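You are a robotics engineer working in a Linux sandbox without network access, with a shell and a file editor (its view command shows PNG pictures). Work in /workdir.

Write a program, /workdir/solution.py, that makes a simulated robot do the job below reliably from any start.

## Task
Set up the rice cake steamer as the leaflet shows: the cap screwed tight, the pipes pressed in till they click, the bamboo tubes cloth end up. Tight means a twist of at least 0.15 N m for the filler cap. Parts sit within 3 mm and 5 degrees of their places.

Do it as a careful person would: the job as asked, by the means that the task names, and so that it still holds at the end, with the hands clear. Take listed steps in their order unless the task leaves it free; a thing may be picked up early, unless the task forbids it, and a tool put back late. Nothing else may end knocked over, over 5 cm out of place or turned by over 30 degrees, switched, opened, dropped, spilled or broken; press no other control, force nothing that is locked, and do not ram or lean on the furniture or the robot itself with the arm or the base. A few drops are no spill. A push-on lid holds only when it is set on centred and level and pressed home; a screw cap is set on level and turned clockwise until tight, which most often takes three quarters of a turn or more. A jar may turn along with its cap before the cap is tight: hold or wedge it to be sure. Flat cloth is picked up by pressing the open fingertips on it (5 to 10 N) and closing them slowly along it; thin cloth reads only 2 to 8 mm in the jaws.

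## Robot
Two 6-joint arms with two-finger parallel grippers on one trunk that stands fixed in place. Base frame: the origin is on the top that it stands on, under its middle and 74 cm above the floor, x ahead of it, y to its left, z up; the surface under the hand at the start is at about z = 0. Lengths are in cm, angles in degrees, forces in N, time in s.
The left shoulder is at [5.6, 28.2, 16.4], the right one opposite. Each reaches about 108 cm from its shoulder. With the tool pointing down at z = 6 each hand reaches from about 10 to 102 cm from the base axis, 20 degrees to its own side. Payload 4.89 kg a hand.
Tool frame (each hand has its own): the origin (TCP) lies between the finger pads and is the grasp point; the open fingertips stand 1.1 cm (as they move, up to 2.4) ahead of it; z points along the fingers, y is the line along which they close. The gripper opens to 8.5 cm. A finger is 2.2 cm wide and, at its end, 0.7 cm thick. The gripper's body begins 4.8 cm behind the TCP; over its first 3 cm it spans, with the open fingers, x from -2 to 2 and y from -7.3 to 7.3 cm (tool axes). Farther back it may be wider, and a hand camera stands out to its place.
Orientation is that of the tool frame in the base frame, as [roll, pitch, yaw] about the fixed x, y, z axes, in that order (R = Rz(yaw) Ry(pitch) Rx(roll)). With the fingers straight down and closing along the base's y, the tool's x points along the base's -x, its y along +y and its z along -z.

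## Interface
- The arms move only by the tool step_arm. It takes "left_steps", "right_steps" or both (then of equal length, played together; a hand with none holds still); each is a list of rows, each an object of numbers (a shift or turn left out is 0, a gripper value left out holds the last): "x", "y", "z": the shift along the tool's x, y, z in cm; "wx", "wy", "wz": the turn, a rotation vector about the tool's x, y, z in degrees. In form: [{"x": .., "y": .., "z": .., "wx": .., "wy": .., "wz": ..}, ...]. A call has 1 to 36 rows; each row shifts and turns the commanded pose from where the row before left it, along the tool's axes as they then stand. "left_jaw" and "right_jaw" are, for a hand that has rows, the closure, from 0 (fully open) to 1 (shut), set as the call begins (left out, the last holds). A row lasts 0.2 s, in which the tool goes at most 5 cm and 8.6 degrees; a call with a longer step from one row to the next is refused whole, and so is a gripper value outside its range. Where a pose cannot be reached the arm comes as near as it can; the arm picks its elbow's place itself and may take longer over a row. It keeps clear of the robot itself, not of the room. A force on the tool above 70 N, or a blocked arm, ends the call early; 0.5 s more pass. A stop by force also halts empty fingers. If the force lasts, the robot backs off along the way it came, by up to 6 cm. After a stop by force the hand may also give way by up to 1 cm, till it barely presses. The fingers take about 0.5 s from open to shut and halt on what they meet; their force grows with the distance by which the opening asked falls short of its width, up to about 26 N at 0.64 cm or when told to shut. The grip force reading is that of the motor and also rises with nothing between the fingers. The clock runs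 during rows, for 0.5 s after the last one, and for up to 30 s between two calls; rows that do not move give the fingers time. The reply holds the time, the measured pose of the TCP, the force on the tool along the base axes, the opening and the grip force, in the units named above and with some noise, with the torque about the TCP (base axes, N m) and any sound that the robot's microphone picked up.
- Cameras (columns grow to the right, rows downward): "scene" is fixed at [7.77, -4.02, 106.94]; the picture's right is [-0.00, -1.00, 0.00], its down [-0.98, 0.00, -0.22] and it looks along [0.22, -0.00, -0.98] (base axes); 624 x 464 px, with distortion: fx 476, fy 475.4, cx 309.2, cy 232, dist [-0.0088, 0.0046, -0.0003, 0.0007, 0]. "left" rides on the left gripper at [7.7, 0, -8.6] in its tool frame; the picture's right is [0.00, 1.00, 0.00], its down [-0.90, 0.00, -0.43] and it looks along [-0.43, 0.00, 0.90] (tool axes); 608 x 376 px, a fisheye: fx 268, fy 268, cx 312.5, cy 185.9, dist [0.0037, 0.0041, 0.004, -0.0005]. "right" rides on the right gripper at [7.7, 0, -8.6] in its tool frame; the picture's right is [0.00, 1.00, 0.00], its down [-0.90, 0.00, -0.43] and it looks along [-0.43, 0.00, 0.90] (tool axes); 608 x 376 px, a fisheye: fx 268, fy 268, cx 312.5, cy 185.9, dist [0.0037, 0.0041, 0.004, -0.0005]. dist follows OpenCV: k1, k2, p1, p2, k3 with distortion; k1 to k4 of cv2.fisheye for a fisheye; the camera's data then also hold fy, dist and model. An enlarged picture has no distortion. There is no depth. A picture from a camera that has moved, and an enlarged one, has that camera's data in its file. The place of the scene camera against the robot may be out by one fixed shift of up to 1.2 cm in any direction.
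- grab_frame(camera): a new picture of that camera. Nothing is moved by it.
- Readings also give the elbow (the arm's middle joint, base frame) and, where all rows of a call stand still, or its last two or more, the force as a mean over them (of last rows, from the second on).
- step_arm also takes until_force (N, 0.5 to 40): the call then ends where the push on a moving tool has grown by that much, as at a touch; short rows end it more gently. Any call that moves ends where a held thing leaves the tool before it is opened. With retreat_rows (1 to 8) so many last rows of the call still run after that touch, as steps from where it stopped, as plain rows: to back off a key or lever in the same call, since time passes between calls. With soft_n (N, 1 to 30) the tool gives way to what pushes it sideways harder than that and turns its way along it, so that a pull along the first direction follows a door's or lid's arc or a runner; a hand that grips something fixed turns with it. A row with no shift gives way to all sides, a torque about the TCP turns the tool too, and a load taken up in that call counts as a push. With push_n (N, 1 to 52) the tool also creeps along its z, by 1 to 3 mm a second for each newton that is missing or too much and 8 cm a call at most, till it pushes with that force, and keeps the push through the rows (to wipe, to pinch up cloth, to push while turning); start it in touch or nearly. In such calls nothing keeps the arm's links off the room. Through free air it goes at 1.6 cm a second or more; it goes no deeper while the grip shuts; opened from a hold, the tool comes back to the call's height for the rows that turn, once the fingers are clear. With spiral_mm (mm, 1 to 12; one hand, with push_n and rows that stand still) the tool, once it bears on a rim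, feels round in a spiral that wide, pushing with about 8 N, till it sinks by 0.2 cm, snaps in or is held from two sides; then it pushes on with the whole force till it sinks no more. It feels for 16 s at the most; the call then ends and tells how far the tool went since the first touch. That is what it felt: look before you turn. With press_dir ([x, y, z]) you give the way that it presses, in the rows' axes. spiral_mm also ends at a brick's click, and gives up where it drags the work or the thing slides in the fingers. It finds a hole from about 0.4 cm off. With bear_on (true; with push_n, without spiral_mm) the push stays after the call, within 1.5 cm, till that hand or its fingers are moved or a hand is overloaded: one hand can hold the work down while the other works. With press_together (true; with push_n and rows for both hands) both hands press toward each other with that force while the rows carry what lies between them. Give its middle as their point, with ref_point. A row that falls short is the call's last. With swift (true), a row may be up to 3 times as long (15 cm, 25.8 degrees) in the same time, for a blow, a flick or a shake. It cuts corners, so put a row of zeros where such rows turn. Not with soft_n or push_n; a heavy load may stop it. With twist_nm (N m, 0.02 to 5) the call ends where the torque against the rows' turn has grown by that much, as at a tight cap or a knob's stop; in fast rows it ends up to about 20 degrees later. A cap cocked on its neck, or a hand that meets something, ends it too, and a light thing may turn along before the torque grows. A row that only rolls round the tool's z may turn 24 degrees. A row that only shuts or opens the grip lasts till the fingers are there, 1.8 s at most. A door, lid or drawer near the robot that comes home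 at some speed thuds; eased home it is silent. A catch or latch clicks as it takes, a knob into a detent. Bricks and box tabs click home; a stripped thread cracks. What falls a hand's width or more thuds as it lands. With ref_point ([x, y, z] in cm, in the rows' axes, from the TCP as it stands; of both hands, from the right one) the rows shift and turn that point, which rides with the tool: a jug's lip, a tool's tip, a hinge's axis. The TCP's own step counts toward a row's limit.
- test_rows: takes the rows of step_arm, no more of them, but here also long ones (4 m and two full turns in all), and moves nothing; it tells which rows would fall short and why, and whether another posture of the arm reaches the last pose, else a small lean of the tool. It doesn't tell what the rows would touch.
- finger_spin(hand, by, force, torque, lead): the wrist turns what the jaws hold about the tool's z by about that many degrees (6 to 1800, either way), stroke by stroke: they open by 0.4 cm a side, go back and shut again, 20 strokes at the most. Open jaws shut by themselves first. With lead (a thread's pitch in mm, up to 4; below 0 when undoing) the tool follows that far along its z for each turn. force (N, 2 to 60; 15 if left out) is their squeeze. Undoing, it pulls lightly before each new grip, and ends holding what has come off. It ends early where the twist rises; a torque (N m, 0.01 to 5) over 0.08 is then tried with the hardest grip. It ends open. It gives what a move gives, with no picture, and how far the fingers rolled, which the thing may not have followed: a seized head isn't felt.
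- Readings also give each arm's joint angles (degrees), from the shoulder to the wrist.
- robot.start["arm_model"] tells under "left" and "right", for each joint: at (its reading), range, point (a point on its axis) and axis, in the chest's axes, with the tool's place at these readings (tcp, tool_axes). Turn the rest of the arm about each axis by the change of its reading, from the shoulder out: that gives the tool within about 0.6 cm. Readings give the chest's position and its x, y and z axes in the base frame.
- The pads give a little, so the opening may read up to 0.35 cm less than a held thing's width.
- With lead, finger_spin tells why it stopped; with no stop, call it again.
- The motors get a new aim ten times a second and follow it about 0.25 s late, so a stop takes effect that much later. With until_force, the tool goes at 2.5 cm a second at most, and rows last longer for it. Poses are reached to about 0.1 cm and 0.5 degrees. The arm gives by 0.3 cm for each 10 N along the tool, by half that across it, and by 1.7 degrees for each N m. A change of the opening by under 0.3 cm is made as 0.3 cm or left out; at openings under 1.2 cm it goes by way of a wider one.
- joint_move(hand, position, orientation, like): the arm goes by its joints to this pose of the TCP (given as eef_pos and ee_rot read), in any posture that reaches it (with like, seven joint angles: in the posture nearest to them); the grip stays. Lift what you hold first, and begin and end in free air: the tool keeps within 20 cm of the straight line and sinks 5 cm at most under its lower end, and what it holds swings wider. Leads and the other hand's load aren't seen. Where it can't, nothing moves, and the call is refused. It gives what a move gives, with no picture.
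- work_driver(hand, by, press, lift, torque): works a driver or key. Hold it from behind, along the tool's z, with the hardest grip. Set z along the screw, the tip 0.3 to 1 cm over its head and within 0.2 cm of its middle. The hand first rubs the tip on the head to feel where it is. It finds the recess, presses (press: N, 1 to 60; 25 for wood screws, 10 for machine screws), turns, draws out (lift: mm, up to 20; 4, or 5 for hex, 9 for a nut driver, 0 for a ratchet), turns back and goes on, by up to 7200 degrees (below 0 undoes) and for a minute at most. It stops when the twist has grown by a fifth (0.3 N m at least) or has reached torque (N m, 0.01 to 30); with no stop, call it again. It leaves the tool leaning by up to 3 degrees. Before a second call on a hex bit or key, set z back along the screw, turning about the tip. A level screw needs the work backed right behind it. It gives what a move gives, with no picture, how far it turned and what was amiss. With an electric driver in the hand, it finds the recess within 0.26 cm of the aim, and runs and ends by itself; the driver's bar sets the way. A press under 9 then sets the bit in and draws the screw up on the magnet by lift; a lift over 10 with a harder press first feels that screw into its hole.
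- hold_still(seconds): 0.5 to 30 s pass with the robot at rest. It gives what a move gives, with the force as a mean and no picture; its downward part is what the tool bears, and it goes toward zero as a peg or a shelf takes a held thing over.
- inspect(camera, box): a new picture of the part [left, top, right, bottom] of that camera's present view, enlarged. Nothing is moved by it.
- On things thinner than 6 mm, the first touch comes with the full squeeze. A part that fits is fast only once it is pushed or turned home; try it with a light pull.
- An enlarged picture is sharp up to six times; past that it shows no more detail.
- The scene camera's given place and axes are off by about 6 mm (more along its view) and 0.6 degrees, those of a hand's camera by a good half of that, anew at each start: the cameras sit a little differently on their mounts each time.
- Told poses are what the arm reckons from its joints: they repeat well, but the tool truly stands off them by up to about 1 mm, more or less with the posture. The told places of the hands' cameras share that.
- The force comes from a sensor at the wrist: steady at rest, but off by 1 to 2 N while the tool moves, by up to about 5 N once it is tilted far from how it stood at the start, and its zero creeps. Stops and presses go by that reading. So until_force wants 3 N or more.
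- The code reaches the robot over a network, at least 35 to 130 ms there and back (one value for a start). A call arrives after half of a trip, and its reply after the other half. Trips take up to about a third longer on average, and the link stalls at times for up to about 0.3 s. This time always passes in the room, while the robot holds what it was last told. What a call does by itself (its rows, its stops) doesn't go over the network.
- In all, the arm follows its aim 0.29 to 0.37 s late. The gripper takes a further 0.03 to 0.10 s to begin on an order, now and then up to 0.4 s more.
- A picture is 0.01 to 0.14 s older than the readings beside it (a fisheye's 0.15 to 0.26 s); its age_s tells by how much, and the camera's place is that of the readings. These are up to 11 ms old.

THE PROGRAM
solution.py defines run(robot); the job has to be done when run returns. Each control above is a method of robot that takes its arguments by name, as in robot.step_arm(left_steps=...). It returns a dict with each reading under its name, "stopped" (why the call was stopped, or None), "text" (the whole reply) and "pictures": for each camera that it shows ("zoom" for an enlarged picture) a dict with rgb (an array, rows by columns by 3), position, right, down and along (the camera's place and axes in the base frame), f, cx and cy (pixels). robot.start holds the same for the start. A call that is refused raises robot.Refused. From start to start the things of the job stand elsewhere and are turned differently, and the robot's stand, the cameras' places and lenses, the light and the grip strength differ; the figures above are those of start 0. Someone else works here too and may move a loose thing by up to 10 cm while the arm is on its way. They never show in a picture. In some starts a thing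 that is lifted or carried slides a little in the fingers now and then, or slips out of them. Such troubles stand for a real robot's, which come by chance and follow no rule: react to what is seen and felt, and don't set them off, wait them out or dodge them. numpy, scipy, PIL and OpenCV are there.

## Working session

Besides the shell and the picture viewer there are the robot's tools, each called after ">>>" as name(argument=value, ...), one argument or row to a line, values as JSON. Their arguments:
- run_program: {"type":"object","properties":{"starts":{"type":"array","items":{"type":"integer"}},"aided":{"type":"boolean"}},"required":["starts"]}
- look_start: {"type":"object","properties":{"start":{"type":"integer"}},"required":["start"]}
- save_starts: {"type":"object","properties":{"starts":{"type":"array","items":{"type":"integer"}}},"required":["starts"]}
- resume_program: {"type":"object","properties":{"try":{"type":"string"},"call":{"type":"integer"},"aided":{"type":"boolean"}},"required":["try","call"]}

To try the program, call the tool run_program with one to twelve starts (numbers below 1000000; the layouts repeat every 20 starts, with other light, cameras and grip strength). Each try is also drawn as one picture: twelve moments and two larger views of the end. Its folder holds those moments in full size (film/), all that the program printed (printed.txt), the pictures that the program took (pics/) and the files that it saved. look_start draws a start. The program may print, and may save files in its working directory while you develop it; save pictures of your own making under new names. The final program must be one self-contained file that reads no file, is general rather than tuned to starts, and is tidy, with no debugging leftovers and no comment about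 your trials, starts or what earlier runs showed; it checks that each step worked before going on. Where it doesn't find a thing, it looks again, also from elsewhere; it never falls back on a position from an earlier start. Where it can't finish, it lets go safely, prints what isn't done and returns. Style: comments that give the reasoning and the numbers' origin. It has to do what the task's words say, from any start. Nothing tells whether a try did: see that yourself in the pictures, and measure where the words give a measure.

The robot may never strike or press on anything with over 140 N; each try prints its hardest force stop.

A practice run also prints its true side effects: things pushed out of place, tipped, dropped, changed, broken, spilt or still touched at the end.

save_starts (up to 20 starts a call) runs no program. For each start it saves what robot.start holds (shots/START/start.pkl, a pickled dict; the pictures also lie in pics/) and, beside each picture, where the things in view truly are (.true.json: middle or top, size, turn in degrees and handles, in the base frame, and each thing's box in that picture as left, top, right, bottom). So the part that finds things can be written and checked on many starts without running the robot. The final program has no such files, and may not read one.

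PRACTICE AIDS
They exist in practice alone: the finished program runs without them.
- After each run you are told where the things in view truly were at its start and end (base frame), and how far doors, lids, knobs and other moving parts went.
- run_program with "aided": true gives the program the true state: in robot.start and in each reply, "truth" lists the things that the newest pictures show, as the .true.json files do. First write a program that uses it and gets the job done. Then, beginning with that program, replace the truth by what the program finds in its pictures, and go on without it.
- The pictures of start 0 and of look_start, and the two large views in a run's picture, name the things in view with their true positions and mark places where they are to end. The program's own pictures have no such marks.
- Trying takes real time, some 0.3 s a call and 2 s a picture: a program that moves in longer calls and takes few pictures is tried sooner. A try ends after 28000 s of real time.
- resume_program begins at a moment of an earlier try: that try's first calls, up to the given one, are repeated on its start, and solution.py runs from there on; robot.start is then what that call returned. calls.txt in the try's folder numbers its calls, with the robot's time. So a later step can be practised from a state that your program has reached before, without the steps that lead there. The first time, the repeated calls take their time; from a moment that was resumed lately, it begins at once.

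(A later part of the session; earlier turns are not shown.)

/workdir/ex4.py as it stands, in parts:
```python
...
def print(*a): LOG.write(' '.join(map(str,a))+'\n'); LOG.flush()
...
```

>>> run_program(
  starts=[40,41,42,43,44,45,46,47,48,49,50,51],
  aided=true,
)

```text
start 40: the program ran to its end; ended at 545 s after 276 calls; force stops 0; side effects: none; picture: runs/016_start40/film.png
truly, at the start (base frame, cm): tin boiler middle [28.2, -9.5, 5.5], turned -90.0 degrees; bamboo tube middle [34.0, -29.0, 6.4], turned -90.0 degrees; bamboo tube middle [34.0, -37.5, 6.4], turned -90.0 degrees; bamboo tube middle [34.0, -46.0, 6.4], turned -90.0 degrees; filler sieve middle [27.0, 20.8, 2.1], turned -100.0 degrees; steam pipe middle [40.1, 32.2, 3.1], turned -100.0 degrees; steam pipe middle [38.7, 23.8, 3.1], turned -100.0 degrees; steam pipe middle [37.2, 15.4, 3.1], turned -100.0 degrees; filler cap middle [28.7, 30.6, 2.1], turned -100.0 degrees; steamer leaflet middle [60.6, -8.4, 13.3], turned -90.0 degrees; beige parts tray middle [34.7, 24.5, 0.8], turned -100.0 degrees; beige peg tray middle [34.0, -37.5, 1.1], turned -90.0 degrees; yellow t-shirt middle [46.0, 53.3, 2.6], its own corners (two of the hem, then the upper outer ends) [[42.5, 55.0, 0.2], [41.1, 53.1, 0.2], [45.9, 44.7, 0.1], [37.3, 63.0, 0.1]], the middle of its top edge [47.0, 58.7, 0.2], 24% lying open
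truly, at the end (base frame, cm): tin boiler middle [28.1, -9.5, 5.5], turned -90.0 degrees; bamboo tube middle [34.0, -29.0, 6.4], turned -90.0 degrees; bamboo tube middle [34.0, -37.5, 6.4], turned -90.0 degrees; bamboo tube middle [34.0, -46.0, 6.4], turned -90.0 degrees; steam pipe middle [40.1, 32.2, 3.1], turned -100.0 degrees; steam pipe middle [38.7, 23.8, 3.1], turned -100.0 degrees; steam pipe middle [37.2, 15.4, 3.1], turned -100.0 degrees; filler cap middle [28.1, -9.5, 11.6], turned 165.0 degrees; beige peg tray middle [34.0, -37.5, 1.1], turned -90.0 degrees; yellow t-shirt middle [46.0, 53.3, 2.6], its own corners (two of the hem, then the upper outer ends) [[42.5, 55.0, 0.2], [41.1, 53.1, 0.2], [45.9, 44.7, 0.1], [37.3, 63.0, 0.1]], the middle of its top edge [47.0, 58.7, 0.2], 24% lying open; beige parts tray middle [34.7, 24.5, 0.8], turned -100.0 degrees
the boiler is not to be seen; trying again
the boiler is not to be seen; trying again
the boiler is not to be seen; trying again
the boiler is not to be seen; trying again
the boiler is not to be seen; trying again
Stopping: the boiler is not to be seen. Not fitted: cap, pipe, pipe, pipe, tube, tube, tube

start 41: the program ran to its end; ended at 581 s after 290 calls; force stops 0; side effects: none; picture: runs/016_start41/film.png
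truly, at the start (base frame, cm): tin boiler middle [29.7, -12.4, 5.5], turned -88.0 degrees; bamboo tube middle [32.8, -32.5, 6.4], turned -90.0 degrees; bamboo tube middle [32.9, -41.0, 6.4], turned -90.0 degrees; bamboo tube middle [32.9, -49.5, 6.4], turned -90.0 degrees; filler sieve middle [27.3, 14.5, 2.1], turned -98.0 degrees; steam pipe middle [40.2, 26.2, 3.1], turned -98.0 degrees; steam pipe middle [38.9, 17.8, 3.1], turned -98.0 degrees; steam pipe middle [37.7, 9.4, 3.1], turned -98.0 degrees; filler cap middle [28.8, 24.3, 2.1], turned -98.0 degrees; steamer leaflet middle [60.6, -13.4, 13.3], turned -90.0 degrees; beige parts tray middle [35.0, 18.4, 0.8], turned -98.0 degrees; yellow t-shirt middle [46.0, 48.3, 2.6], its own corners (two of the hem, then the upper outer ends) [[42.5, 50.0, 0.2], [41.1, 48.1, 0.2], [45.9, 39.6, 0.1], [37.3, 58.0, 0.1]], the middle of its top edge [47.0, 53.6, 0.2], 24% lying open
truly, at the end (base frame, cm): tin boiler middle [29.7, -12.5, 5.5], turned -89.0 degrees; bamboo tube middle [32.8, -32.5, 6.4], turned -90.0 degrees; bamboo tube middle [32.9, -41.0, 6.4], turned -90.0 degrees; bamboo tube middle [32.9, -49.5, 6.4], turned -90.0 degrees; steam pipe middle [40.2, 26.2, 3.1], turned -98.0 degrees; steam pipe middle [38.9, 17.8, 3.1], turned -98.0 degrees; steam pipe middle [37.7, 9.4, 3.1], turned -98.0 degrees; filler cap middle [29.7, -12.5, 11.6], turned 150.0 degrees; beige peg tray middle [32.9, -41.0, 1.1], turned -90.0 degrees; yellow t-shirt middle [46.0, 48.3, 2.6], its own corners (two of the hem, then the upper outer ends) [[42.5, 50.0, 0.2], [41.1, 48.1, 0.2], [45.9, 39.6, 0.1], [37.3, 58.0, 0.1]], the middle of its top edge [47.0, 53.6, 0.2], 24% lying open
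the jaws read 2.12 cm, which is not the sieve; trying again
the boiler is not to be seen; trying again
the boiler is not to be seen; trying again
the boiler is not to be seen; trying again
the boiler is not to be seen; trying again
the boiler is not to be seen; trying again
Stopping: the boiler is not to be seen. Not fitted: cap, pipe, pipe, pipe, tube, tube, tube

start 42: the program ran to its end; ended at 521 s after 284 calls; force stops 0; side effects: none; picture: runs/016_start42/film.png
truly, at the start (base frame, cm): tin boiler middle [36.2, 1.9, 5.5], turned -93.0 degrees; bamboo tube middle [35.2, -20.3, 6.4], turned -84.0 degrees; bamboo tube middle [36.1, -28.7, 6.4], turned -84.0 degrees; bamboo tube middle [37.1, -37.2, 6.4], turned -84.0 degrees; filler sieve middle [32.2, 30.4, 2.1], turned -100.0 degrees; steam pipe middle [45.4, 41.8, 3.1], turned -100.0 degrees; steam pipe middle [43.9, 33.5, 3.1], turned -100.0 degrees; steam pipe middle [42.5, 25.1, 3.1], turned -100.0 degrees; filler cap middle [33.9, 40.3, 2.1], turned -100.0 degrees; steamer leaflet middle [65.6, 1.6, 13.3], turned -90.0 degrees; beige parts tray middle [40.0, 34.2, 0.8], turned -100.0 degrees; yellow t-shirt middle [51.0, 63.3, 2.6], its own corners (two of the hem, then the upper outer ends) [[47.5, 65.0, 0.2], [46.1, 63.1, 0.2], [50.9, 54.6, 0.1], [42.3, 73.0, 0.1]], the middle of its top edge [52.0, 68.6, 0.2], 24% lying open
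truly, at the end (base frame, cm): tin boiler middle [36.3, 1.8, 5.5], turned -94.0 degrees; bamboo tube middle [35.2, -20.3, 6.4], turned -84.0 degrees; bamboo tube middle [36.1, -28.7, 6.4], turned -84.0 degrees; bamboo tube middle [37.1, -37.2, 6.4], turned -84.0 degrees; steam pipe middle [45.4, 41.8, 3.1], turned -100.0 degrees; steam pipe middle [43.9, 33.5, 3.1], turned -100.0 degrees; steam pipe middle [42.5, 25.1, 3.1], turned -100.0 degrees; filler cap middle [36.3, 1.8, 11.6], turned 164.0 degrees; beige parts tray middle [40.0, 34.2, 0.8], turned -100.0 degrees; beige peg tray middle [36.1, -28.7, 1.1], turned -84.0 degrees
the boiler is not to be seen; trying again
the boiler is not to be seen; trying again
the boiler is not to be seen; trying again
the boiler is not to be seen; trying again
the boiler is not to be seen; trying again
Stopping: the boiler is not to be seen. Not fitted: cap, pipe, pipe, pipe, tube, tube, tube

start 43: the program ran to its end; ended at 549 s after 273 calls; force stops 0; side effects: none; picture: runs/016_start43/film.png
truly, at the start (base frame, cm): tin boiler middle [32.5, -8.0, 5.5], turned -86.0 degrees; bamboo tube middle [32.5, -29.8, 6.4], turned -88.0 degrees; bamboo tube middle [32.8, -38.3, 6.4], turned -88.0 degrees; bamboo tube middle [33.1, -46.8, 6.4], turned -88.0 degrees; filler sieve middle [26.6, 20.3, 2.1], turned -103.0 degrees; steam pipe middle [40.4, 30.9, 3.1], turned -103.0 degrees; steam pipe middle [38.4, 22.6, 3.1], turned -103.0 degrees; steam pipe middle [36.5, 14.4, 3.1], turned -103.0 degrees; filler cap middle [28.9, 30.0, 2.1], turned -103.0 degrees; steamer leaflet middle [60.7, -9.5, 13.3], turned -90.0 degrees; yellow t-shirt middle [46.0, 53.3, 2.6], its own corners (two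 of the hem, then the upper outer ends) [[42.5, 55.0, 0.2], [41.1, 53.1, 0.2], [45.9, 44.6, 0.1], [37.3, 63.0, 0.1]], the middle of its top edge [47.0, 58.6, 0.2], 24% lying open; beige peg tray middle [32.8, -38.3, 1.1], turned -88.0 degrees; beige parts tray middle [34.5, 23.5, 0.8], turned -103.0 degrees
truly, at the end (base frame, cm): tin boiler middle [32.5, -8.1, 5.5], turned -86.0 degrees; bamboo tube middle [32.5, -29.8, 6.4], turned -88.0 degrees; bamboo tube middle [32.8, -38.3, 6.4], turned -88.0 degrees; bamboo tube middle [33.1, -46.8, 6.4], turned -88.0 degrees; steam pipe middle [40.4, 30.9, 3.1], turned -103.0 degrees; steam pipe middle [38.4, 22.6, 3.1], turned -103.0 degrees; steam pipe middle [36.5, 14.4, 3.1], turned -103.0 degrees; filler cap middle [32.5, -8.1, 11.6], turned 164.0 degrees; beige peg tray middle [32.8, -38.3, 1.1], turned -88.0 degrees; yellow t-shirt middle [46.0, 53.3, 2.6], its own corners (two of the hem, then the upper outer ends) [[42.5, 55.0, 0.2], [41.1, 53.1, 0.2], [45.9, 44.6, 0.1], [37.3, 63.0, 0.1]], the middle of its top edge [47.0, 58.6, 0.2], 24% lying open; beige parts tray middle [34.5, 23.5, 0.8], turned -103.0 degrees
the boiler is not to be seen; trying again
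the boiler is not to be seen; trying again
the boiler is not to be seen; trying again
the boiler is not to be seen; trying again
the boiler is not to be seen; trying again
Stopping: the boiler is not to be seen. Not fitted: cap, pipe, pipe, pipe, tube, tube, tube

start 44: the program ran to its end; ended at 532 s after 257 calls; force stops 0; side effects: none; picture: runs/016_start44/film.png
truly, at the start (base frame, cm): tin boiler middle [28.9, -8.9, 5.5], turned -88.0 degrees; bamboo tube middle [29.7, -31.9, 6.4], turned -79.0 degrees; bamboo tube middle [31.3, -40.2, 6.4], turned -79.0 degrees; bamboo tube middle [32.8, -48.6, 6.4], turned -79.0 degrees; filler sieve middle [28.1, 18.8, 2.1], turned -102.0 degrees; steam pipe middle [41.7, 29.7, 3.1], turned -102.0 degrees; steam pipe middle [39.9, 21.4, 3.1], turned -102.0 degrees; steam pipe middle [38.2, 13.1, 3.1], turned -102.0 degrees; filler cap middle [30.2, 28.6, 2.1], turned -102.0 degrees; steamer leaflet middle [60.6, -8.4, 13.3], turned -90.0 degrees; beige parts tray middle [36.0, 22.2, 0.8], turned -102.0 degrees
truly, at the end (base frame, cm): tin boiler middle [28.9, -9.0, 5.5], turned -88.0 degrees; bamboo tube middle [29.7, -31.9, 6.4], turned -79.0 degrees; bamboo tube middle [31.3, -40.2, 6.4], turned -79.0 degrees; bamboo tube middle [32.8, -48.6, 6.4], turned -79.0 degrees; steam pipe middle [41.7, 29.7, 3.1], turned -102.0 degrees; steam pipe middle [39.9, 21.4, 3.1], turned -102.0 degrees; steam pipe middle [38.2, 13.1, 3.1], turned -102.0 degrees; filler cap middle [28.9, -9.0, 11.6], turned 160.0 degrees; beige peg tray middle [31.3, -40.2, 1.1], turned -79.0 degrees; yellow t-shirt middle [46.0, 53.3, 2.6], its own corners (two of the hem, then the upper outer ends) [[42.5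, 55.0, 0.2], [41.1, 53.1, 0.2], [45.9, 44.6, 0.1], [37.3, 63.0, 0.1]], the middle of its top edge [47.0, 58.6, 0.2], 24% lying open; beige parts tray middle [36.0, 22.2, 0.8], turned -102.0 degrees
the cap is no longer where it was; trying again
the boiler is not to be seen; trying again
the boiler is not to be seen; trying again
the boiler is not to be seen; trying again
the boiler is not to be seen; trying again
Stopping: the boiler is not to be seen. Not fitted: cap, pipe, pipe, pipe, tube, tube, tube

start 45: the program ran to its end; ended at 206 s after 228 calls; force stops 0; side effects: none; picture: runs/016_start45/film.png
truly, at the start (base frame, cm): tin boiler middle [35.7, 2.3, 5.5], turned -88.0 degrees; bamboo tube middle [35.1, -21.2, 6.4], turned -84.0 degrees; bamboo tube middle [36.1, -29.6, 6.4], turned -84.0 degrees; bamboo tube middle [37.0, -38.1, 6.4], turned -84.0 degrees; filler sieve middle [30.9, 31.2, 2.1], turned -98.0 degrees; steam pipe middle [43.7, 43.0, 3.1], turned -98.0 degrees; steam pipe middle [42.5, 34.6, 3.1], turned -98.0 degrees; steam pipe middle [41.4, 26.2, 3.1], turned -98.0 degrees; filler cap middle [32.3, 41.1, 2.1], turned -98.0 degrees; steamer leaflet middle [65.6, 1.6, 13.3], turned -90.0 degrees; yellow t-shirt middle [51.0, 63.3, 2.6], its own corners (two of the hem, then the upper outer ends) [[47.5, 65.0, 0.2], [46.1, 63.1, 0.2], [50.9, 54.7, 0.1], [42.3, 73.0, 0.1]], the middle of its top edge [52.0, 68.7, 0.2], 24% lying open; beige parts tray middle [38.6, 35.2, 0.8], turned -98.0 degrees
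truly, at the end (base frame, cm): tin boiler middle [35.7, 2.3, 5.5], turned -88.0 degrees; bamboo tube middle [35.1, -21.2, 6.4], turned -84.0 degrees; bamboo tube middle [36.1, -29.6, 6.4], turned -84.0 degrees; bamboo tube middle [37.0, -38.1, 6.4], turned -84.0 degrees; filler sieve middle [35.7, 2.3, 10.6], turned -98.0 degrees; steam pipe middle [43.7, 43.0, 3.1], turned -98.0 degrees; steam pipe middle [42.5, 34.6, 3.1], turned -98.0 degrees; steam pipe middle [41.4, 26.2, 3.1], turned -98.0 degrees; filler cap middle [32.3, 41.1, 2.1], turned -98.0 degrees; beige parts tray middle [38.6, 35.2, 0.8], turned -98.0 degrees; beige peg tray middle [36.1, -29.6, 1.1], turned -84.0 degrees
the sieve slipped out of the fingers; trying again
no loose sieve is to be seen; trying again
no loose sieve is to be seen; trying again
no loose sieve is to be seen; trying again
no loose sieve is to be seen; trying again
Stopping: no loose sieve is to be seen. Not fitted: sieve, cap, pipe, pipe, pipe, tube, tube, tube

start 46: the program ran to its end; ended at 549 s after 271 calls; force stops 0; side effects: none; picture: runs/016_start46/film.png
truly, at the start (base frame, cm): tin boiler middle [31.9, -8.4, 5.5], turned -95.0 degrees; bamboo tube middle [32.0, -29.2, 6.4], turned -90.0 degrees; bamboo tube middle [32.0, -37.7, 6.4], turned -90.0 degrees; bamboo tube middle [32.0, -46.2, 6.4], turned -90.0 degrees; filler sieve middle [26.0, 19.7, 2.1], turned -102.0 degrees; steam pipe middle [39.6, 30.5, 3.1], turned -102.0 degrees; steam pipe middle [37.8, 22.2, 3.1], turned -102.0 degrees; steam pipe middle [36.0, 13.9, 3.1], turned -102.0 degrees; filler cap middle [28.1, 29.5, 2.1], turned -102.0 degrees; steamer leaflet middle [60.6, -8.4, 13.3], turned -90.0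 degrees; yellow t-shirt middle [46.0, 53.3, 2.6], its own corners (two of the hem, then the upper outer ends) [[42.5, 55.0, 0.2], [41.1, 53.1, 0.2], [45.9, 44.7, 0.1], [37.3, 63.0, 0.1]], the middle of its top edge [47.0, 58.7, 0.2], 24% lying open; beige parts tray middle [33.9, 23.1, 0.8], turned -102.0 degrees; beige peg tray middle [32.0, -37.7, 1.1], turned -90.0 degrees
truly, at the end (base frame, cm): tin boiler middle [31.9, -8.4, 5.5], turned -95.0 degrees; bamboo tube middle [32.0, -29.2, 6.4], turned -90.0 degrees; bamboo tube middle [32.0, -37.7, 6.4], turned -90.0 degrees; bamboo tube middle [32.0, -46.2, 6.4], turned -90.0 degrees; steam pipe middle [39.6, 30.5, 3.1], turned -102.0 degrees; steam pipe middle [37.8, 22.2, 3.1], turned -102.0 degrees; steam pipe middle [36.0, 13.9, 3.1], turned -102.0 degrees; filler cap middle [31.9, -8.4, 11.6], turned 163.0 degrees; beige peg tray middle [32.0, -37.7, 1.1], turned -90.0 degrees; yellow t-shirt middle [46.0, 53.3, 2.6], its own corners (two of the hem, then the upper outer ends) [[42.5, 55.0, 0.2], [41.1, 53.1, 0.2], [45.9, 44.7, 0.1], [37.3, 63.0, 0.1]], the middle of its top edge [47.0, 58.7, 0.2], 24% lying open; beige parts tray middle [33.9, 23.1, 0.8], turned -102.0 degrees
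the boiler is not to be seen; trying again
the boiler is not to be seen; trying again
the boiler is not to be seen; trying again
the boiler is not to be seen; trying again
the boiler is not to be seen; trying again
Stopping: the boiler is not to be seen. Not fitted: cap, pipe, pipe, pipe, tube, tube, tube

start 47: the program ran to its end; ended at 507 s after 282 calls; force stops 0; side effects: none; picture: runs/016_start47/film.png
truly, at the start (base frame, cm): tin boiler middle [37.5, 1.2, 5.5], turned -84.0 degrees; bamboo tube middle [36.3, -20.7, 6.4], turned -85.0 degrees; bamboo tube middle [37.1, -29.2, 6.4], turned -85.0 degrees; bamboo tube middle [37.9, -37.6, 6.4], turned -85.0 degrees; filler sieve middle [31.1, 29.9, 2.1], turned -99.0 degrees; steam pipe middle [44.2, 41.4, 3.1], turned -99.0 degrees; steam pipe middle [42.8, 33.0, 3.1], turned -99.0 degrees; steam pipe middle [41.4, 24.6, 3.1], turned -99.0 degrees; filler cap middle [32.7, 39.7, 2.1], turned -99.0 degrees; steamer leaflet middle [65.6, 1.6, 13.3], turned -90.0 degrees; yellow t-shirt middle [51.0, 63.3, 2.6], its own corners (two of the hem, then the upper outer ends) [[47.5, 65.0, 0.2], [46.1, 63.1, 0.2], [50.9, 54.6, 0.1], [42.3, 73.0, 0.1]], the middle of its top edge [52.0, 68.6, 0.2], 24% lying open; beige peg tray middle [37.1, -29.2, 1.1], turned -85.0 degrees; beige parts tray middle [38.8, 33.7, 0.8], turned -99.0 degrees
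truly, at the end (base frame, cm): tin boiler middle [37.5, 1.2, 5.5], turned -84.0 degrees; bamboo tube middle [36.3, -20.7, 6.4], turned -85.0 degrees; bamboo tube middle [37.1, -29.2, 6.4], turned -85.0 degrees; bamboo tube middle [37.9, -37.6, 6.4], turned -85.0 degrees; steam pipe middle [44.2, 41.4, 3.1], turned -99.0 degrees; steam pipe middle [42.8, 33.0, 3.1], turned -99.0 degrees; steam pipe middle [41.4, 24.6, 3.1], turned -99.0 degrees; filler cap middle [37.5, 1.2, 11.6], turned 165.0 degrees; beige parts tray middle [38.8, 33.7, 0.8], turned -99.0 degrees; beige peg tray middle [37.1, -29.2, 1.1], turned -85.0 degrees; yellow t-shirt middle [51.0, 63.3, 2.6], its own corners (two of the hem, then the upper outer ends) [[47.5, 65.0, 0.2], [46.1, 63.1, 0.2], [50.9, 54.6, 0.1], [42.3, 73.0, 0.1]], the middle of its top edge [52.0, 68.6, 0.2], 24% lying open
the boiler is not to be seen; trying again
the boiler is not to be seen; trying again
the boiler is not to be seen; trying again
the boiler is not to be seen; trying again
the boiler is not to be seen; trying again
Stopping: the boiler is not to be seen. Not fitted: cap, pipe, pipe, pipe, tube, tube, tube

start 48: the program ran to its end; ended at 553 s after 278 calls; force stops 0; side effects: none; picture: runs/016_start48/film.png
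truly, at the start (base frame, cm): tin boiler middle [33.8, -8.0, 5.5], turned -85.0 degrees; bamboo tube middle [36.8, -30.9, 6.4], turned -87.0 degrees; bamboo tube middle [37.3, -39.4, 6.4], turned -87.0 degrees; bamboo tube middle [37.8, -47.9, 6.4], turned -87.0 degrees; filler sieve middle [30.4, 20.7, 2.1], turned -102.0 degrees; steam pipe middle [44.1, 31.5, 3.1], turned -102.0 degrees; steam pipe middle [42.3, 23.2, 3.1], turned -102.0 degrees; steam pipe middle [40.5, 14.9, 3.1], turned -102.0 degrees; filler cap middle [32.6, 30.4, 2.1], turned -102.0 degrees; steamer leaflet middle [65.6, -8.4, 13.3], turned -90.0 degrees; beige parts tray middle [38.3, 24.1, 0.8], turned -102.0 degrees; yellow t-shirt middle [51.0, 53.3, 2.6], its own corners (two of the hem, then the upper outer ends) [[47.5, 55.0, 0.2], [46.1, 53.1, 0.2], [50.9, 44.6, 0.1], [42.3, 63.0, 0.1]], the middle of its top edge [52.0, 58.6, 0.2], 24% lying open; beige peg tray middle [37.3, -39.4, 1.1], turned -87.0 degrees
truly, at the end (base frame, cm): tin boiler middle [33.7, -8.1, 5.5], turned -85.0 degrees; bamboo tube middle [36.8, -30.9, 6.4], turned -87.0 degrees; bamboo tube middle [37.3, -39.4, 6.4], turned -87.0 degrees; bamboo tube middle [37.8, -47.9, 6.4], turned -87.0 degrees; steam pipe middle [44.1, 31.5, 3.1], turned -102.0 degrees; steam pipe middle [42.3, 23.2, 3.1], turned -102.0 degrees; steam pipe middle [40.5, 14.9, 3.1], turned -102.0 degrees; filler cap middle [33.7, -8.1, 11.6], turned 163.0 degrees; beige peg tray middle [37.3, -39.4, 1.1], turned -87.0 degrees; yellow t-shirt middle [51.0, 53.3, 2.6], its own corners (two of the hem, then the upper outer ends) [[47.5, 55.0, 0.2], [46.1, 53.1, 0.2], [50.9, 44.6, 0.1], [42.3, 63.0, 0.1]], the middle of its top edge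 [52.0, 58.6, 0.2], 24% lying open; beige parts tray middle [38.3, 24.1, 0.8], turned -102.0 degrees
the boiler is not to be seen; trying again
the boiler is not to be seen; trying again
the boiler is not to be seen; trying again
the boiler is not to be seen; trying again
the boiler is not to be seen; trying again
Stopping: the boiler is not to be seen. Not fitted: cap, pipe, pipe, pipe, tube, tube, tube

start 49: the program ran to its end; ended at 545 s after 272 calls; force stops 0; side effects: none; picture: runs/016_start49/film.png
truly, at the start (base frame, cm): tin boiler middle [31.1, -12.7, 5.5], turned -93.0 degrees; bamboo tube middle [31.5, -35.4, 6.4], turned -90.0 degrees; bamboo tube middle [31.5, -43.9, 6.4], turned -90.0 degrees; bamboo tube middle [31.4, -52.4, 6.4], turned -90.0 degrees; filler sieve middle [25.4, 15.2, 2.1], turned -101.0 degrees; steam pipe middle [38.8, 26.4, 3.1], turned -101.0 degrees; steam pipe middle [37.1, 18.0, 3.1], turned -101.0 degrees; steam pipe middle [35.5, 9.7, 3.1], turned -101.0 degrees; filler cap middle [27.3, 25.1, 2.1], turned -101.0 degrees; steamer leaflet middle [60.6, -13.4, 13.3], turned -90.0 degrees; beige parts tray middle [33.2, 18.8, 0.8], turned -101.0 degrees; yellow t-shirt middle [46.0, 48.3, 2.6], its own corners (two of the hem, then the upper outer ends) [[42.5, 50.0, 0.2], [41.1, 48.1, 0.2], [45.9, 39.6, 0.1], [37.3, 58.0, 0.1]], the middle of its top edge [47.0, 53.6, 0.2], 24% lying open
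truly, at the end (base frame, cm): tin boiler middle [31.0, -12.7, 5.5], turned -93.0 degrees; bamboo tube middle [31.5, -35.4, 6.4], turned -90.0 degrees; bamboo tube middle [31.5, -43.9, 6.4], turned -90.0 degrees; bamboo tube middle [31.4, -52.4, 6.4], turned -90.0 degrees; steam pipe middle [38.8, 26.4, 3.1], turned -101.0 degrees; steam pipe middle [37.1, 18.0, 3.1], turned -101.0 degrees; steam pipe middle [35.5, 9.7, 3.1], turned -101.0 degrees; filler cap middle [31.0, -12.7, 11.6], turned 164.0 degrees; beige peg tray middle [31.5, -43.9, 1.1], turned -90.0 degrees; yellow t-shirt middle [46.0, 48.3, 2.6], its own corners (two of the hem, then the upper outer ends) [[42.5, 50.0, 0.2], [41.1, 48.1, 0.2], [45.9, 39.6, 0.1], [37.3, 58.0, 0.1]], the middle of its top edge [47.0, 53.6, 0.2], 24% lying open
the boiler is not to be seen; trying again
the boiler is not to be seen; trying again
the boiler is not to be seen; trying again
the boiler is not to be seen; trying again
the boiler is not to be seen; trying again
Stopping: the boiler is not to be seen. Not fitted: cap, pipe, pipe, pipe, tube, tube, tube

start 50: the program ran to its end; ended at 521 s after 257 calls; force stops 0; side effects: none; picture: runs/016_start50/film.png
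truly, at the start (base frame, cm): tin boiler middle [31.1, -13.9, 5.5], turned -95.0 degrees; bamboo tube middle [30.7, -36.1, 6.4], turned -83.0 degrees; bamboo tube middle [31.8, -44.5, 6.4], turned -83.0 degrees; bamboo tube middle [32.9, -52.9, 6.4], turned -83.0 degrees; filler sieve middle [27.3, 13.5, 2.1], turned -97.0 degrees; steam pipe middle [39.8, 25.7, 3.1], turned -97.0 degrees; steam pipe middle [38.8, 17.3, 3.1], turned -97.0 degrees; steam pipe middle [37.8, 8.8, 3.1], turned -97.0 degrees; filler cap middle [28.4, 23.5, 2.1], turned -97.0 degrees; steamer leaflet middle [60.6, -13.4, 13.3], turned -90.0 degrees; beige parts tray middle [34.8, 17.7, 0.8], turned -97.0 degrees; beige peg tray middle [31.8, -44.5, 1.1], turned -83.0 degrees
truly, at the end (base frame, cm): tin boiler middle [31.0, -13.9, 5.5], turned -95.0 degrees; bamboo tube middle [30.7, -36.1, 6.4], turned -83.0 degrees; bamboo tube middle [31.8, -44.5, 6.4], turned -83.0 degrees; bamboo tube middle [32.9, -52.9, 6.4], turned -83.0 degrees; steam pipe middle [39.8, 25.7, 3.1], turned -97.0 degrees; steam pipe middle [38.8, 17.3, 3.1], turned -97.0 degrees; steam pipe middle [37.8, 8.8, 3.1], turned -97.0 degrees; filler cap middle [31.0, -13.9, 11.6], turned 165.0 degrees; beige peg tray middle [31.8, -44.5, 1.1], turned -83.0 degrees; yellow t-shirt middle [46.0, 48.3, 2.6], its own corners (two of the hem, then the upper outer ends) [[42.5, 50.0, 0.2], [41.1, 48.1, 0.2], [45.9, 39.7, 0.1], [37.3, 58.0, 0.1]], the middle of its top edge [47.0, 53.7, 0.2], 24% lying open
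the cap is no longer where it was; trying again
the boiler is not to be seen; trying again
the boiler is not to be seen; trying again
the boiler is not to be seen; trying again
the boiler is not to be seen; trying again
Stopping: the boiler is not to be seen. Not fitted: cap, pipe, pipe, pipe, tube, tube, tube

start 51: the program ran to its end; ended at 539 s after 278 calls; force stops 0; side effects: none; picture: runs/016_start51/film.png
truly, at the start (base frame, cm): tin boiler middle [32.6, -8.0, 5.5], turned -90.0 degrees; bamboo tube middle [32.8, -29.6, 6.4], turned -87.0 degrees; bamboo tube middle [33.2, -38.1, 6.4], turned -87.0 degrees; bamboo tube middle [33.6, -46.6, 6.4], turned -87.0 degrees; filler sieve middle [26.1, 20.1, 2.1], turned -102.0 degrees; steam pipe middle [39.7, 31.0, 3.1], turned -102.0 degrees; steam pipe middle [37.9, 22.7, 3.1], turned -102.0 degrees; steam pipe middle [36.1, 14.4, 3.1], turned -102.0 degrees; filler cap middle [28.2, 29.9, 2.1], turned -102.0 degrees; steamer leaflet middle [60.6, -8.4, 13.3], turned -90.0 degrees; beige parts tray middle [34.0, 23.5, 0.8], turned -102.0 degrees; yellow t-shirt middle [46.0, 53.3, 2.6], its own corners (two of the hem, then the upper outer ends) [[42.5, 55.0, 0.2], [41.1, 53.1, 0.2], [45.9, 44.6, 0.1], [37.3, 63.0, 0.1]], the middle of its top edge [47.0, 58.6, 0.2], 24% lying open
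truly, at the end (base frame, cm): tin boiler middle [32.6, -8.1, 5.5], turned -90.0 degrees; bamboo tube middle [32.8, -29.6, 6.4], turned -87.0 degrees; bamboo tube middle [33.2, -38.1, 6.4], turned -87.0 degrees; bamboo tube middle [33.6, -46.6, 6.4], turned -87.0 degrees; steam pipe middle [39.7, 31.0, 3.1], turned -102.0 degrees; steam pipe middle [37.9, 22.7, 3.1], turned -102.0 degrees; steam pipe middle [36.1, 14.4, 3.1], turned -102.0 degrees; filler cap middle [32.6, -8.1, 11.6], turned 164.0 degrees; beige peg tray middle [33.2, -38.1, 1.1], turned -87.0 degrees; yellow t-shirt middle [46.0, 53.3, 2.6], its own corners (two of the hem, then the upper outer ends) [[42.5, 55.0, 0.2], [41.1, 53.1, 0.2], [45.9, 44.6, 0.1], [37.3, 63.0, 0.1]], the middle of its top edge [47.0, 58.6, 0.2], 24% lying open; beige parts tray middle [34.0, 23.5, 0.8], turned -102.0 degrees
the boiler is not to be seen; trying again
the boiler is not to be seen; trying again
the boiler is not to be seen; trying again
the boiler is not to be seen; trying again
the boiler is not to be seen; trying again
Stopping: the boiler is not to be seen. Not fitted: cap, pipe, pipe, pipe, tube, tube, tube
```

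```bash
cd /workdir && grep -E "survey|pin_down_boiler" runs/016_start40/log.txt | head -14 | cut -c1-170; echo; grep -B14 -m1 "TROUBLE" runs/016_start45/log.txt | cut -c1-240; echo; grep -B12 -A3 -m1 "TROUBLE" runs/016_start41/log.txt | cut -c1-220
```

```text
[6]   fit 1 pin_down_boiler from sc 0.66 p [28.38 -9.34 -0.22] tilt 0.0 sc 0.70 ev 330 err [ 0.18  0.16 -0.22] yawerr -0.2 tyaw -90.0
[17]   fit 1 pin_down_boiler from sc 0.63 p [28.07 -9.31 -0.09] tilt 0.1 sc 0.67 ev 313 err [-0.13  0.19 -0.09] yawerr -0.3 tyaw -90.0
[38]   fit 1 pin_down_boiler from sc 0.58 p [28.16 -9.42 -0.03] tilt 0.1 sc 0.61 ev 263 err [-0.04  0.08 -0.03] yawerr -0.5 tyaw -90.0
[38] survey p [28.16 -9.42 -0.03] tilt 0.1 sc 0.61 ev 263 err [-0.04  0.08 -0.03] yawerr -0.5 tyaw -90.0
[59]   fit 1 pin_down_boiler from sc 0.51 p [28.15 -9.44  0.  ] tilt 0.1 sc 0.56 ev 241 err [-0.05  0.06  0.  ] yawerr -0.5 tyaw -90.0
[59] survey p [28.15 -9.44  0.  ] tilt 0.1 sc 0.56 ev 241 err [-0.05  0.06  0.  ] yawerr -0.5 tyaw -90.0
[75]   fit 1 pin_down_boiler from sc 0.52 p [28.16 -9.43 -0.02] tilt 0.1 sc 0.57 ev 285 err [-0.04  0.07 -0.02] yawerr -0.5 tyaw -90.0
[75] survey p [28.16 -9.43 -0.02] tilt 0.1 sc 0.57 ev 285 err [-0.04  0.07 -0.02] yawerr -0.5 tyaw -90.0
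[133]   fit 1 pin_down_boiler from sc 0.38 p [28.09 -9.52 -0.02] tilt 0.1 sc 0.39 ev 144 err [-0.01 -0.02 -0.02] yawerr -0.7 tyaw -90.0
[137]   fit 1 pin_down_boiler from sc 0.38 p [28.07 -9.51 -0.05] tilt 0.0 sc 0.36 ev 129 err [-0.03 -0.01 -0.05] yawerr -0.6 tyaw -90.0
[141]   fit 1 pin_down_boiler from sc 0.37 p [28.1  -9.53 -0.01] tilt 0.0 sc 0.36 ev 126 err [-0.   -0.03 -0.01] yawerr -0.6 tyaw -90.0
[145]   fit 1 pin_down_boiler from sc 0.38 p [28.12 -9.53  0.01] tilt 0.0 sc 0.35 ev 120 err [ 0.02 -0.03  0.01] yawerr -0.6 tyaw -90.0
[149]   fit 1 pin_down_boiler from sc 0.36 p [28.09 -9.57 -0.01] tilt 0.1 sc 0.34 ev 111 err [-0.01 -0.07 -0.01] yawerr -0.7 tyaw -90.0
[153]   fit 1 pin_down_boiler from sc 0.33 p [28.1  -9.53 -0.02] tilt 0.0 sc 0.34 ev 110 err [-0.   -0.03 -0.02] yawerr -0.7 tyaw -90.0

[31]    step l 3 {} [31.07, 31.13, 7.6] [179.8, 0.0, -179.8] F [0.2, -0.1, 0.6] Mz -0.02 w 4.92 0.0 
[32]    step l 6 {'until_force': 6} [31.18, 31.21, 5.05] [-179.8, 0.1, 179.8] F [-0.1, 0.0, 0.5] Mz -0.01 w 4.92 0.0 
[33]    step l 2 {} [31.18, 31.21, 5.06] [-179.8, 0.1, 179.8] F [0.4, 0.0, 0.8] Mz -0.01 w 4.92 0.1 
[34]   fit 1 pin_down from sc 0.39 p [31.09 31.17  0.39] tilt 0.4 sc 0.59 ev 73 sieve err [ 0.2  -0.03 -0.01] ttilt 0 tfoot 0.4 tyaw -98.0
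[35]    step l 4 {'left_jaw': 1.0} [31.18, 31.21, 5.07] [-179.8, 0.1, 179.8] F [-0.1, -0.2, 0.9] Mz -0.02 w 1.2 39.8 
[36]    step l 6 {} [31.1, 31.23, 7.52] [-179.8, 0.1, 179.8] F [0.1, -0.2, -0.3] Mz -0.03 w 1.2 39.5 
[36] pick sieve grasp [0.09 0.   4.68] [-0.01 -0.   -1.  ]
[37]    step l 20 {} [35.74, 2.25, 29.58] [179.8, 0.0, 179.9] F [0.3, 0.5, -0.1] Mz -0.03 w 1.2 39.7 
[38]   fit 1 pin_down_boiler from sc 0.57 p [35.79  2.25 -0.  ] tilt 0.1 sc 0.60 ev 260 err [ 0.09 -0.05 -0.  ] yawerr 0.3 tyaw -88.0
[38] survey p [35.79  2.25 -0.  ] tilt 0.1 sc 0.60 ev 260 err [ 0.09 -0.05 -0.  ] yawerr 0.3 tyaw -88.0
[39]   fit 1 look_at_held from sc 0.00 p [35.66  2.28 24.86] tilt 0.8 sc 0.46 ev 38 sieve err [ 0.08 -0.03 -0.04] ttilt 0 tfoot 24.9 tyaw -98.0
[39]   fit 1 look_at_held from sc 0.42 p [36.05  2.3  24.43] tilt 0.4 sc 0.41 ev 29 sieve err [ 0.44 -0.01 -0.47] ttilt 0 tfoot 24.9 tyaw -98.0
[39] look_at_held sieve grasp [0.08 0.01 4.72] axis [-0.75 -0.17] p [35.66  2.28 24.86] tilt 0.8 sc 0.46 ev 38 sieve err [ 0.08 -0.03 -0.04] ttilt 0 tfoot 24.9 tyaw -98.0
[40]    step l 7 {} [35.83, 2.16, 19.05] [-179.9, 0.8, -179.6] F [-0.4, -0.3, 0.4] Mz -0.02 w 0.0 32.2 ['stopped in row 7 (left hand): the held thing left the tool; the comman']
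[40] TROUBLE in install the sieve slipped out of the fingers

[24]    step l 18 {'left_jaw': 0.0} [32.92, 22.02, 36.03] [179.8, -0.1, -180.0] F [0.1, -0.1, -0.7] Mz -0.02 w 8.52 0.1 
[26]   fit 1 pin_down from sc 0.72 p [27.28 14.47  0.33] tilt 0.2 sc 0.76 ev 96 sieve err [-0.03 -0.03 -0.07] ttilt 0 tfoot 0.4 tyaw -98.0
[26] find p [27.28 14.47  0.33] tilt 0.2 sc 0.76 ev 96 sieve err [-0.03 -0.03 -0.07] ttilt 0 tfoot 0.4 tyaw -98.0
[27]    step l 11 {'left_jaw': 0.4258823529411765} [27.37, 14.45, 16.75] [-179.6, 0.1, 180.0] F [0.7, -0.3, 0.1] Mz 0.01 w 4.92 0.0 
[28]    step l 21 {'until_force': 6} [27.13, 14.43, 7.75] [-179.8, 0.4, 180.0] F [0.1, -0.5, -0.2] Mz 0.0 w 4.92 0.1 
[29]    step l 2 {} [27.13, 14.43, 7.76] [-179.8, 0.5, 180.0] F [-0.1, -0.7, -0.2] Mz -0.01 w 4.92 0.0 
[30]   fit 1 pin_down from sc 0.37 p [27.35 14.41  0.33] tilt 0.1 sc 0.57 ev 68 sieve err [ 0.05 -0.09 -0.07] ttilt 0 tfoot 0.4 tyaw -98.0
[31]    step l 3 {} [27.41, 14.41, 7.65] [179.8, -0.2, 180.0] F [0.3, -0.2, -0.1] Mz 0.0 w 4.92 0.0 
[32]    step l 6 {'until_force': 6} [27.33, 14.38, 4.97] [-179.9, 0.4, 180.0] F [-0.1, -0.4, 0.6] Mz 0.0 w 4.92 0.1 
[33]    step l 2 {} [27.32, 14.38, 4.98] [-179.9, 0.4, 180.0] F [-0.1, -0.6, 0.6] Mz 0.0 w 4.92 0.0 
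[34]   fit 1 pin_down from sc 0.37 p [27.34 14.39  0.38] tilt 0.3 sc 0.54 ev 65 sieve err [ 0.05 -0.11 -0.02] ttilt 0 tfoot 0.4 tyaw -98.0
[35]    step l 4 {'left_jaw': 1.0} [27.32, 14.4, 5.02] [180.0, 0.4, 180.0] F [0.2, -0.5, 1.3] Mz 0.02 w 2.12 44.3 
[35] TROUBLE in pick the jaws read 2.12 cm, which is not the sieve
[35] TROUBLE in install the jaws read 2.12 cm, which is not the sieve
[36]    step l 4 {'left_jaw': 0.6329411764705882} [27.32, 14.4, 5.01] [180.0, 0.4, 180.0] F [0.5, -0.4, -0.6] Mz -0.01 w 3.16 0.0 
[37]    step l 14 {} [27.33, 14.46, 16.73] [180.0, 0.4, 180.0] F [0.3, -0.5, -0.5] Mz -0.01 w 3.16 0.0 
```

```bash
cd /workdir && grep -l "left the tool" runs/*/*.txt; python3 - <<'E'
import glob,re
for f in sorted(glob.glob('runs/01[3-6]*/log.txt')):
    out=[];g0=None;n=0
    for l in open(f):
        m=re.match(r'\[(\d+)\] (pick|look_at_held) (\w+) grasp \[([^\]]*)\]',l)
        if m:
            g=[float(x) for x in m.group(4).split()]
            if m.group(2)=='pick': n+=1
            elif g0 and abs(g[2]-g0[2])>0.25: out.append(f'{m.group(1)}:{m.group(3)} dz {g[2]-g0[2]:.1f} dx {g[0]-g0[0]:.1f}')
            g0=g
    print(f.split('/')[1],n,'picks',out)
E
grep -A3 -B3 "left the tool" runs/016_start45/calls.txt | head; ls runs/016_start45/film; sed -n 36,44p runs/016_start45/calls.txt
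```

```text
runs/016_start45/log.txt
013_start0 1 picks ['49:sieve dz -0.9 dx 1.6', '52:sieve dz 1.0 dx -1.6', '55:sieve dz -0.3 dx 0.2', '64:sieve dz -0.8 dx 0.9', '68:sieve dz 0.5 dx -1.1', '70:sieve dz -0.6 dx 1.5', '73:sieve dz 0.8 dx -1.5', '88:sieve dz -0.6 dx 1.2', '92:sieve dz 0.6 dx -1.1', '103:sieve dz -0.7 dx 1.2', '107:sieve dz 0.7 dx -1.2', '127:sieve dz -0.7 dx 1.2']
013_start22 1 picks ['56:sieve dz -1.0 dx 1.8', '60:sieve dz 0.7 dx -0.8', '74:sieve dz -0.6 dx 1.4', '78:sieve dz 0.7 dx -1.4']
014_start0 2 picks []
014_start22 2 picks []
014_start33 2 picks []
015_start0 5 picks ['63:cap dz 1.1 dx -1.0']
015_start22 4 picks []
015_start25 8 picks ['154:pipe dz 0.8 dx -0.1', '194:pipe dz -0.7 dx 0.2']
015_start33 7 picks []
016_start40 2 picks []
016_start41 2 picks []
016_start42 2 picks ['39:sieve dz 0.7 dx -0.3']
016_start43 2 picks []
016_start44 2 picks []
016_start45 1 picks []
016_start46 2 picks []
016_start47 2 picks []
016_start48 2 picks []
016_start49 2 picks []
016_start50 2 picks []
016_start51 2 picks []
00_0s.png
01_21s.png
02_33s.png
03_51s.png
04_64s.png
05_84s.png
06_97s.png
07_120s.png
08_136s.png
09_162s.png
10_182s.png
11_206s.png
36 73.8 s step_arm
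37 78.5 s step_arm
38 78.5 s inspect
39 78.9 s inspect
40 81.2 s step_arm
41 82.8 s step_arm
42 84.1 s step_arm
43 87.8 s step_arm
44 87.8 s grab_frame
```

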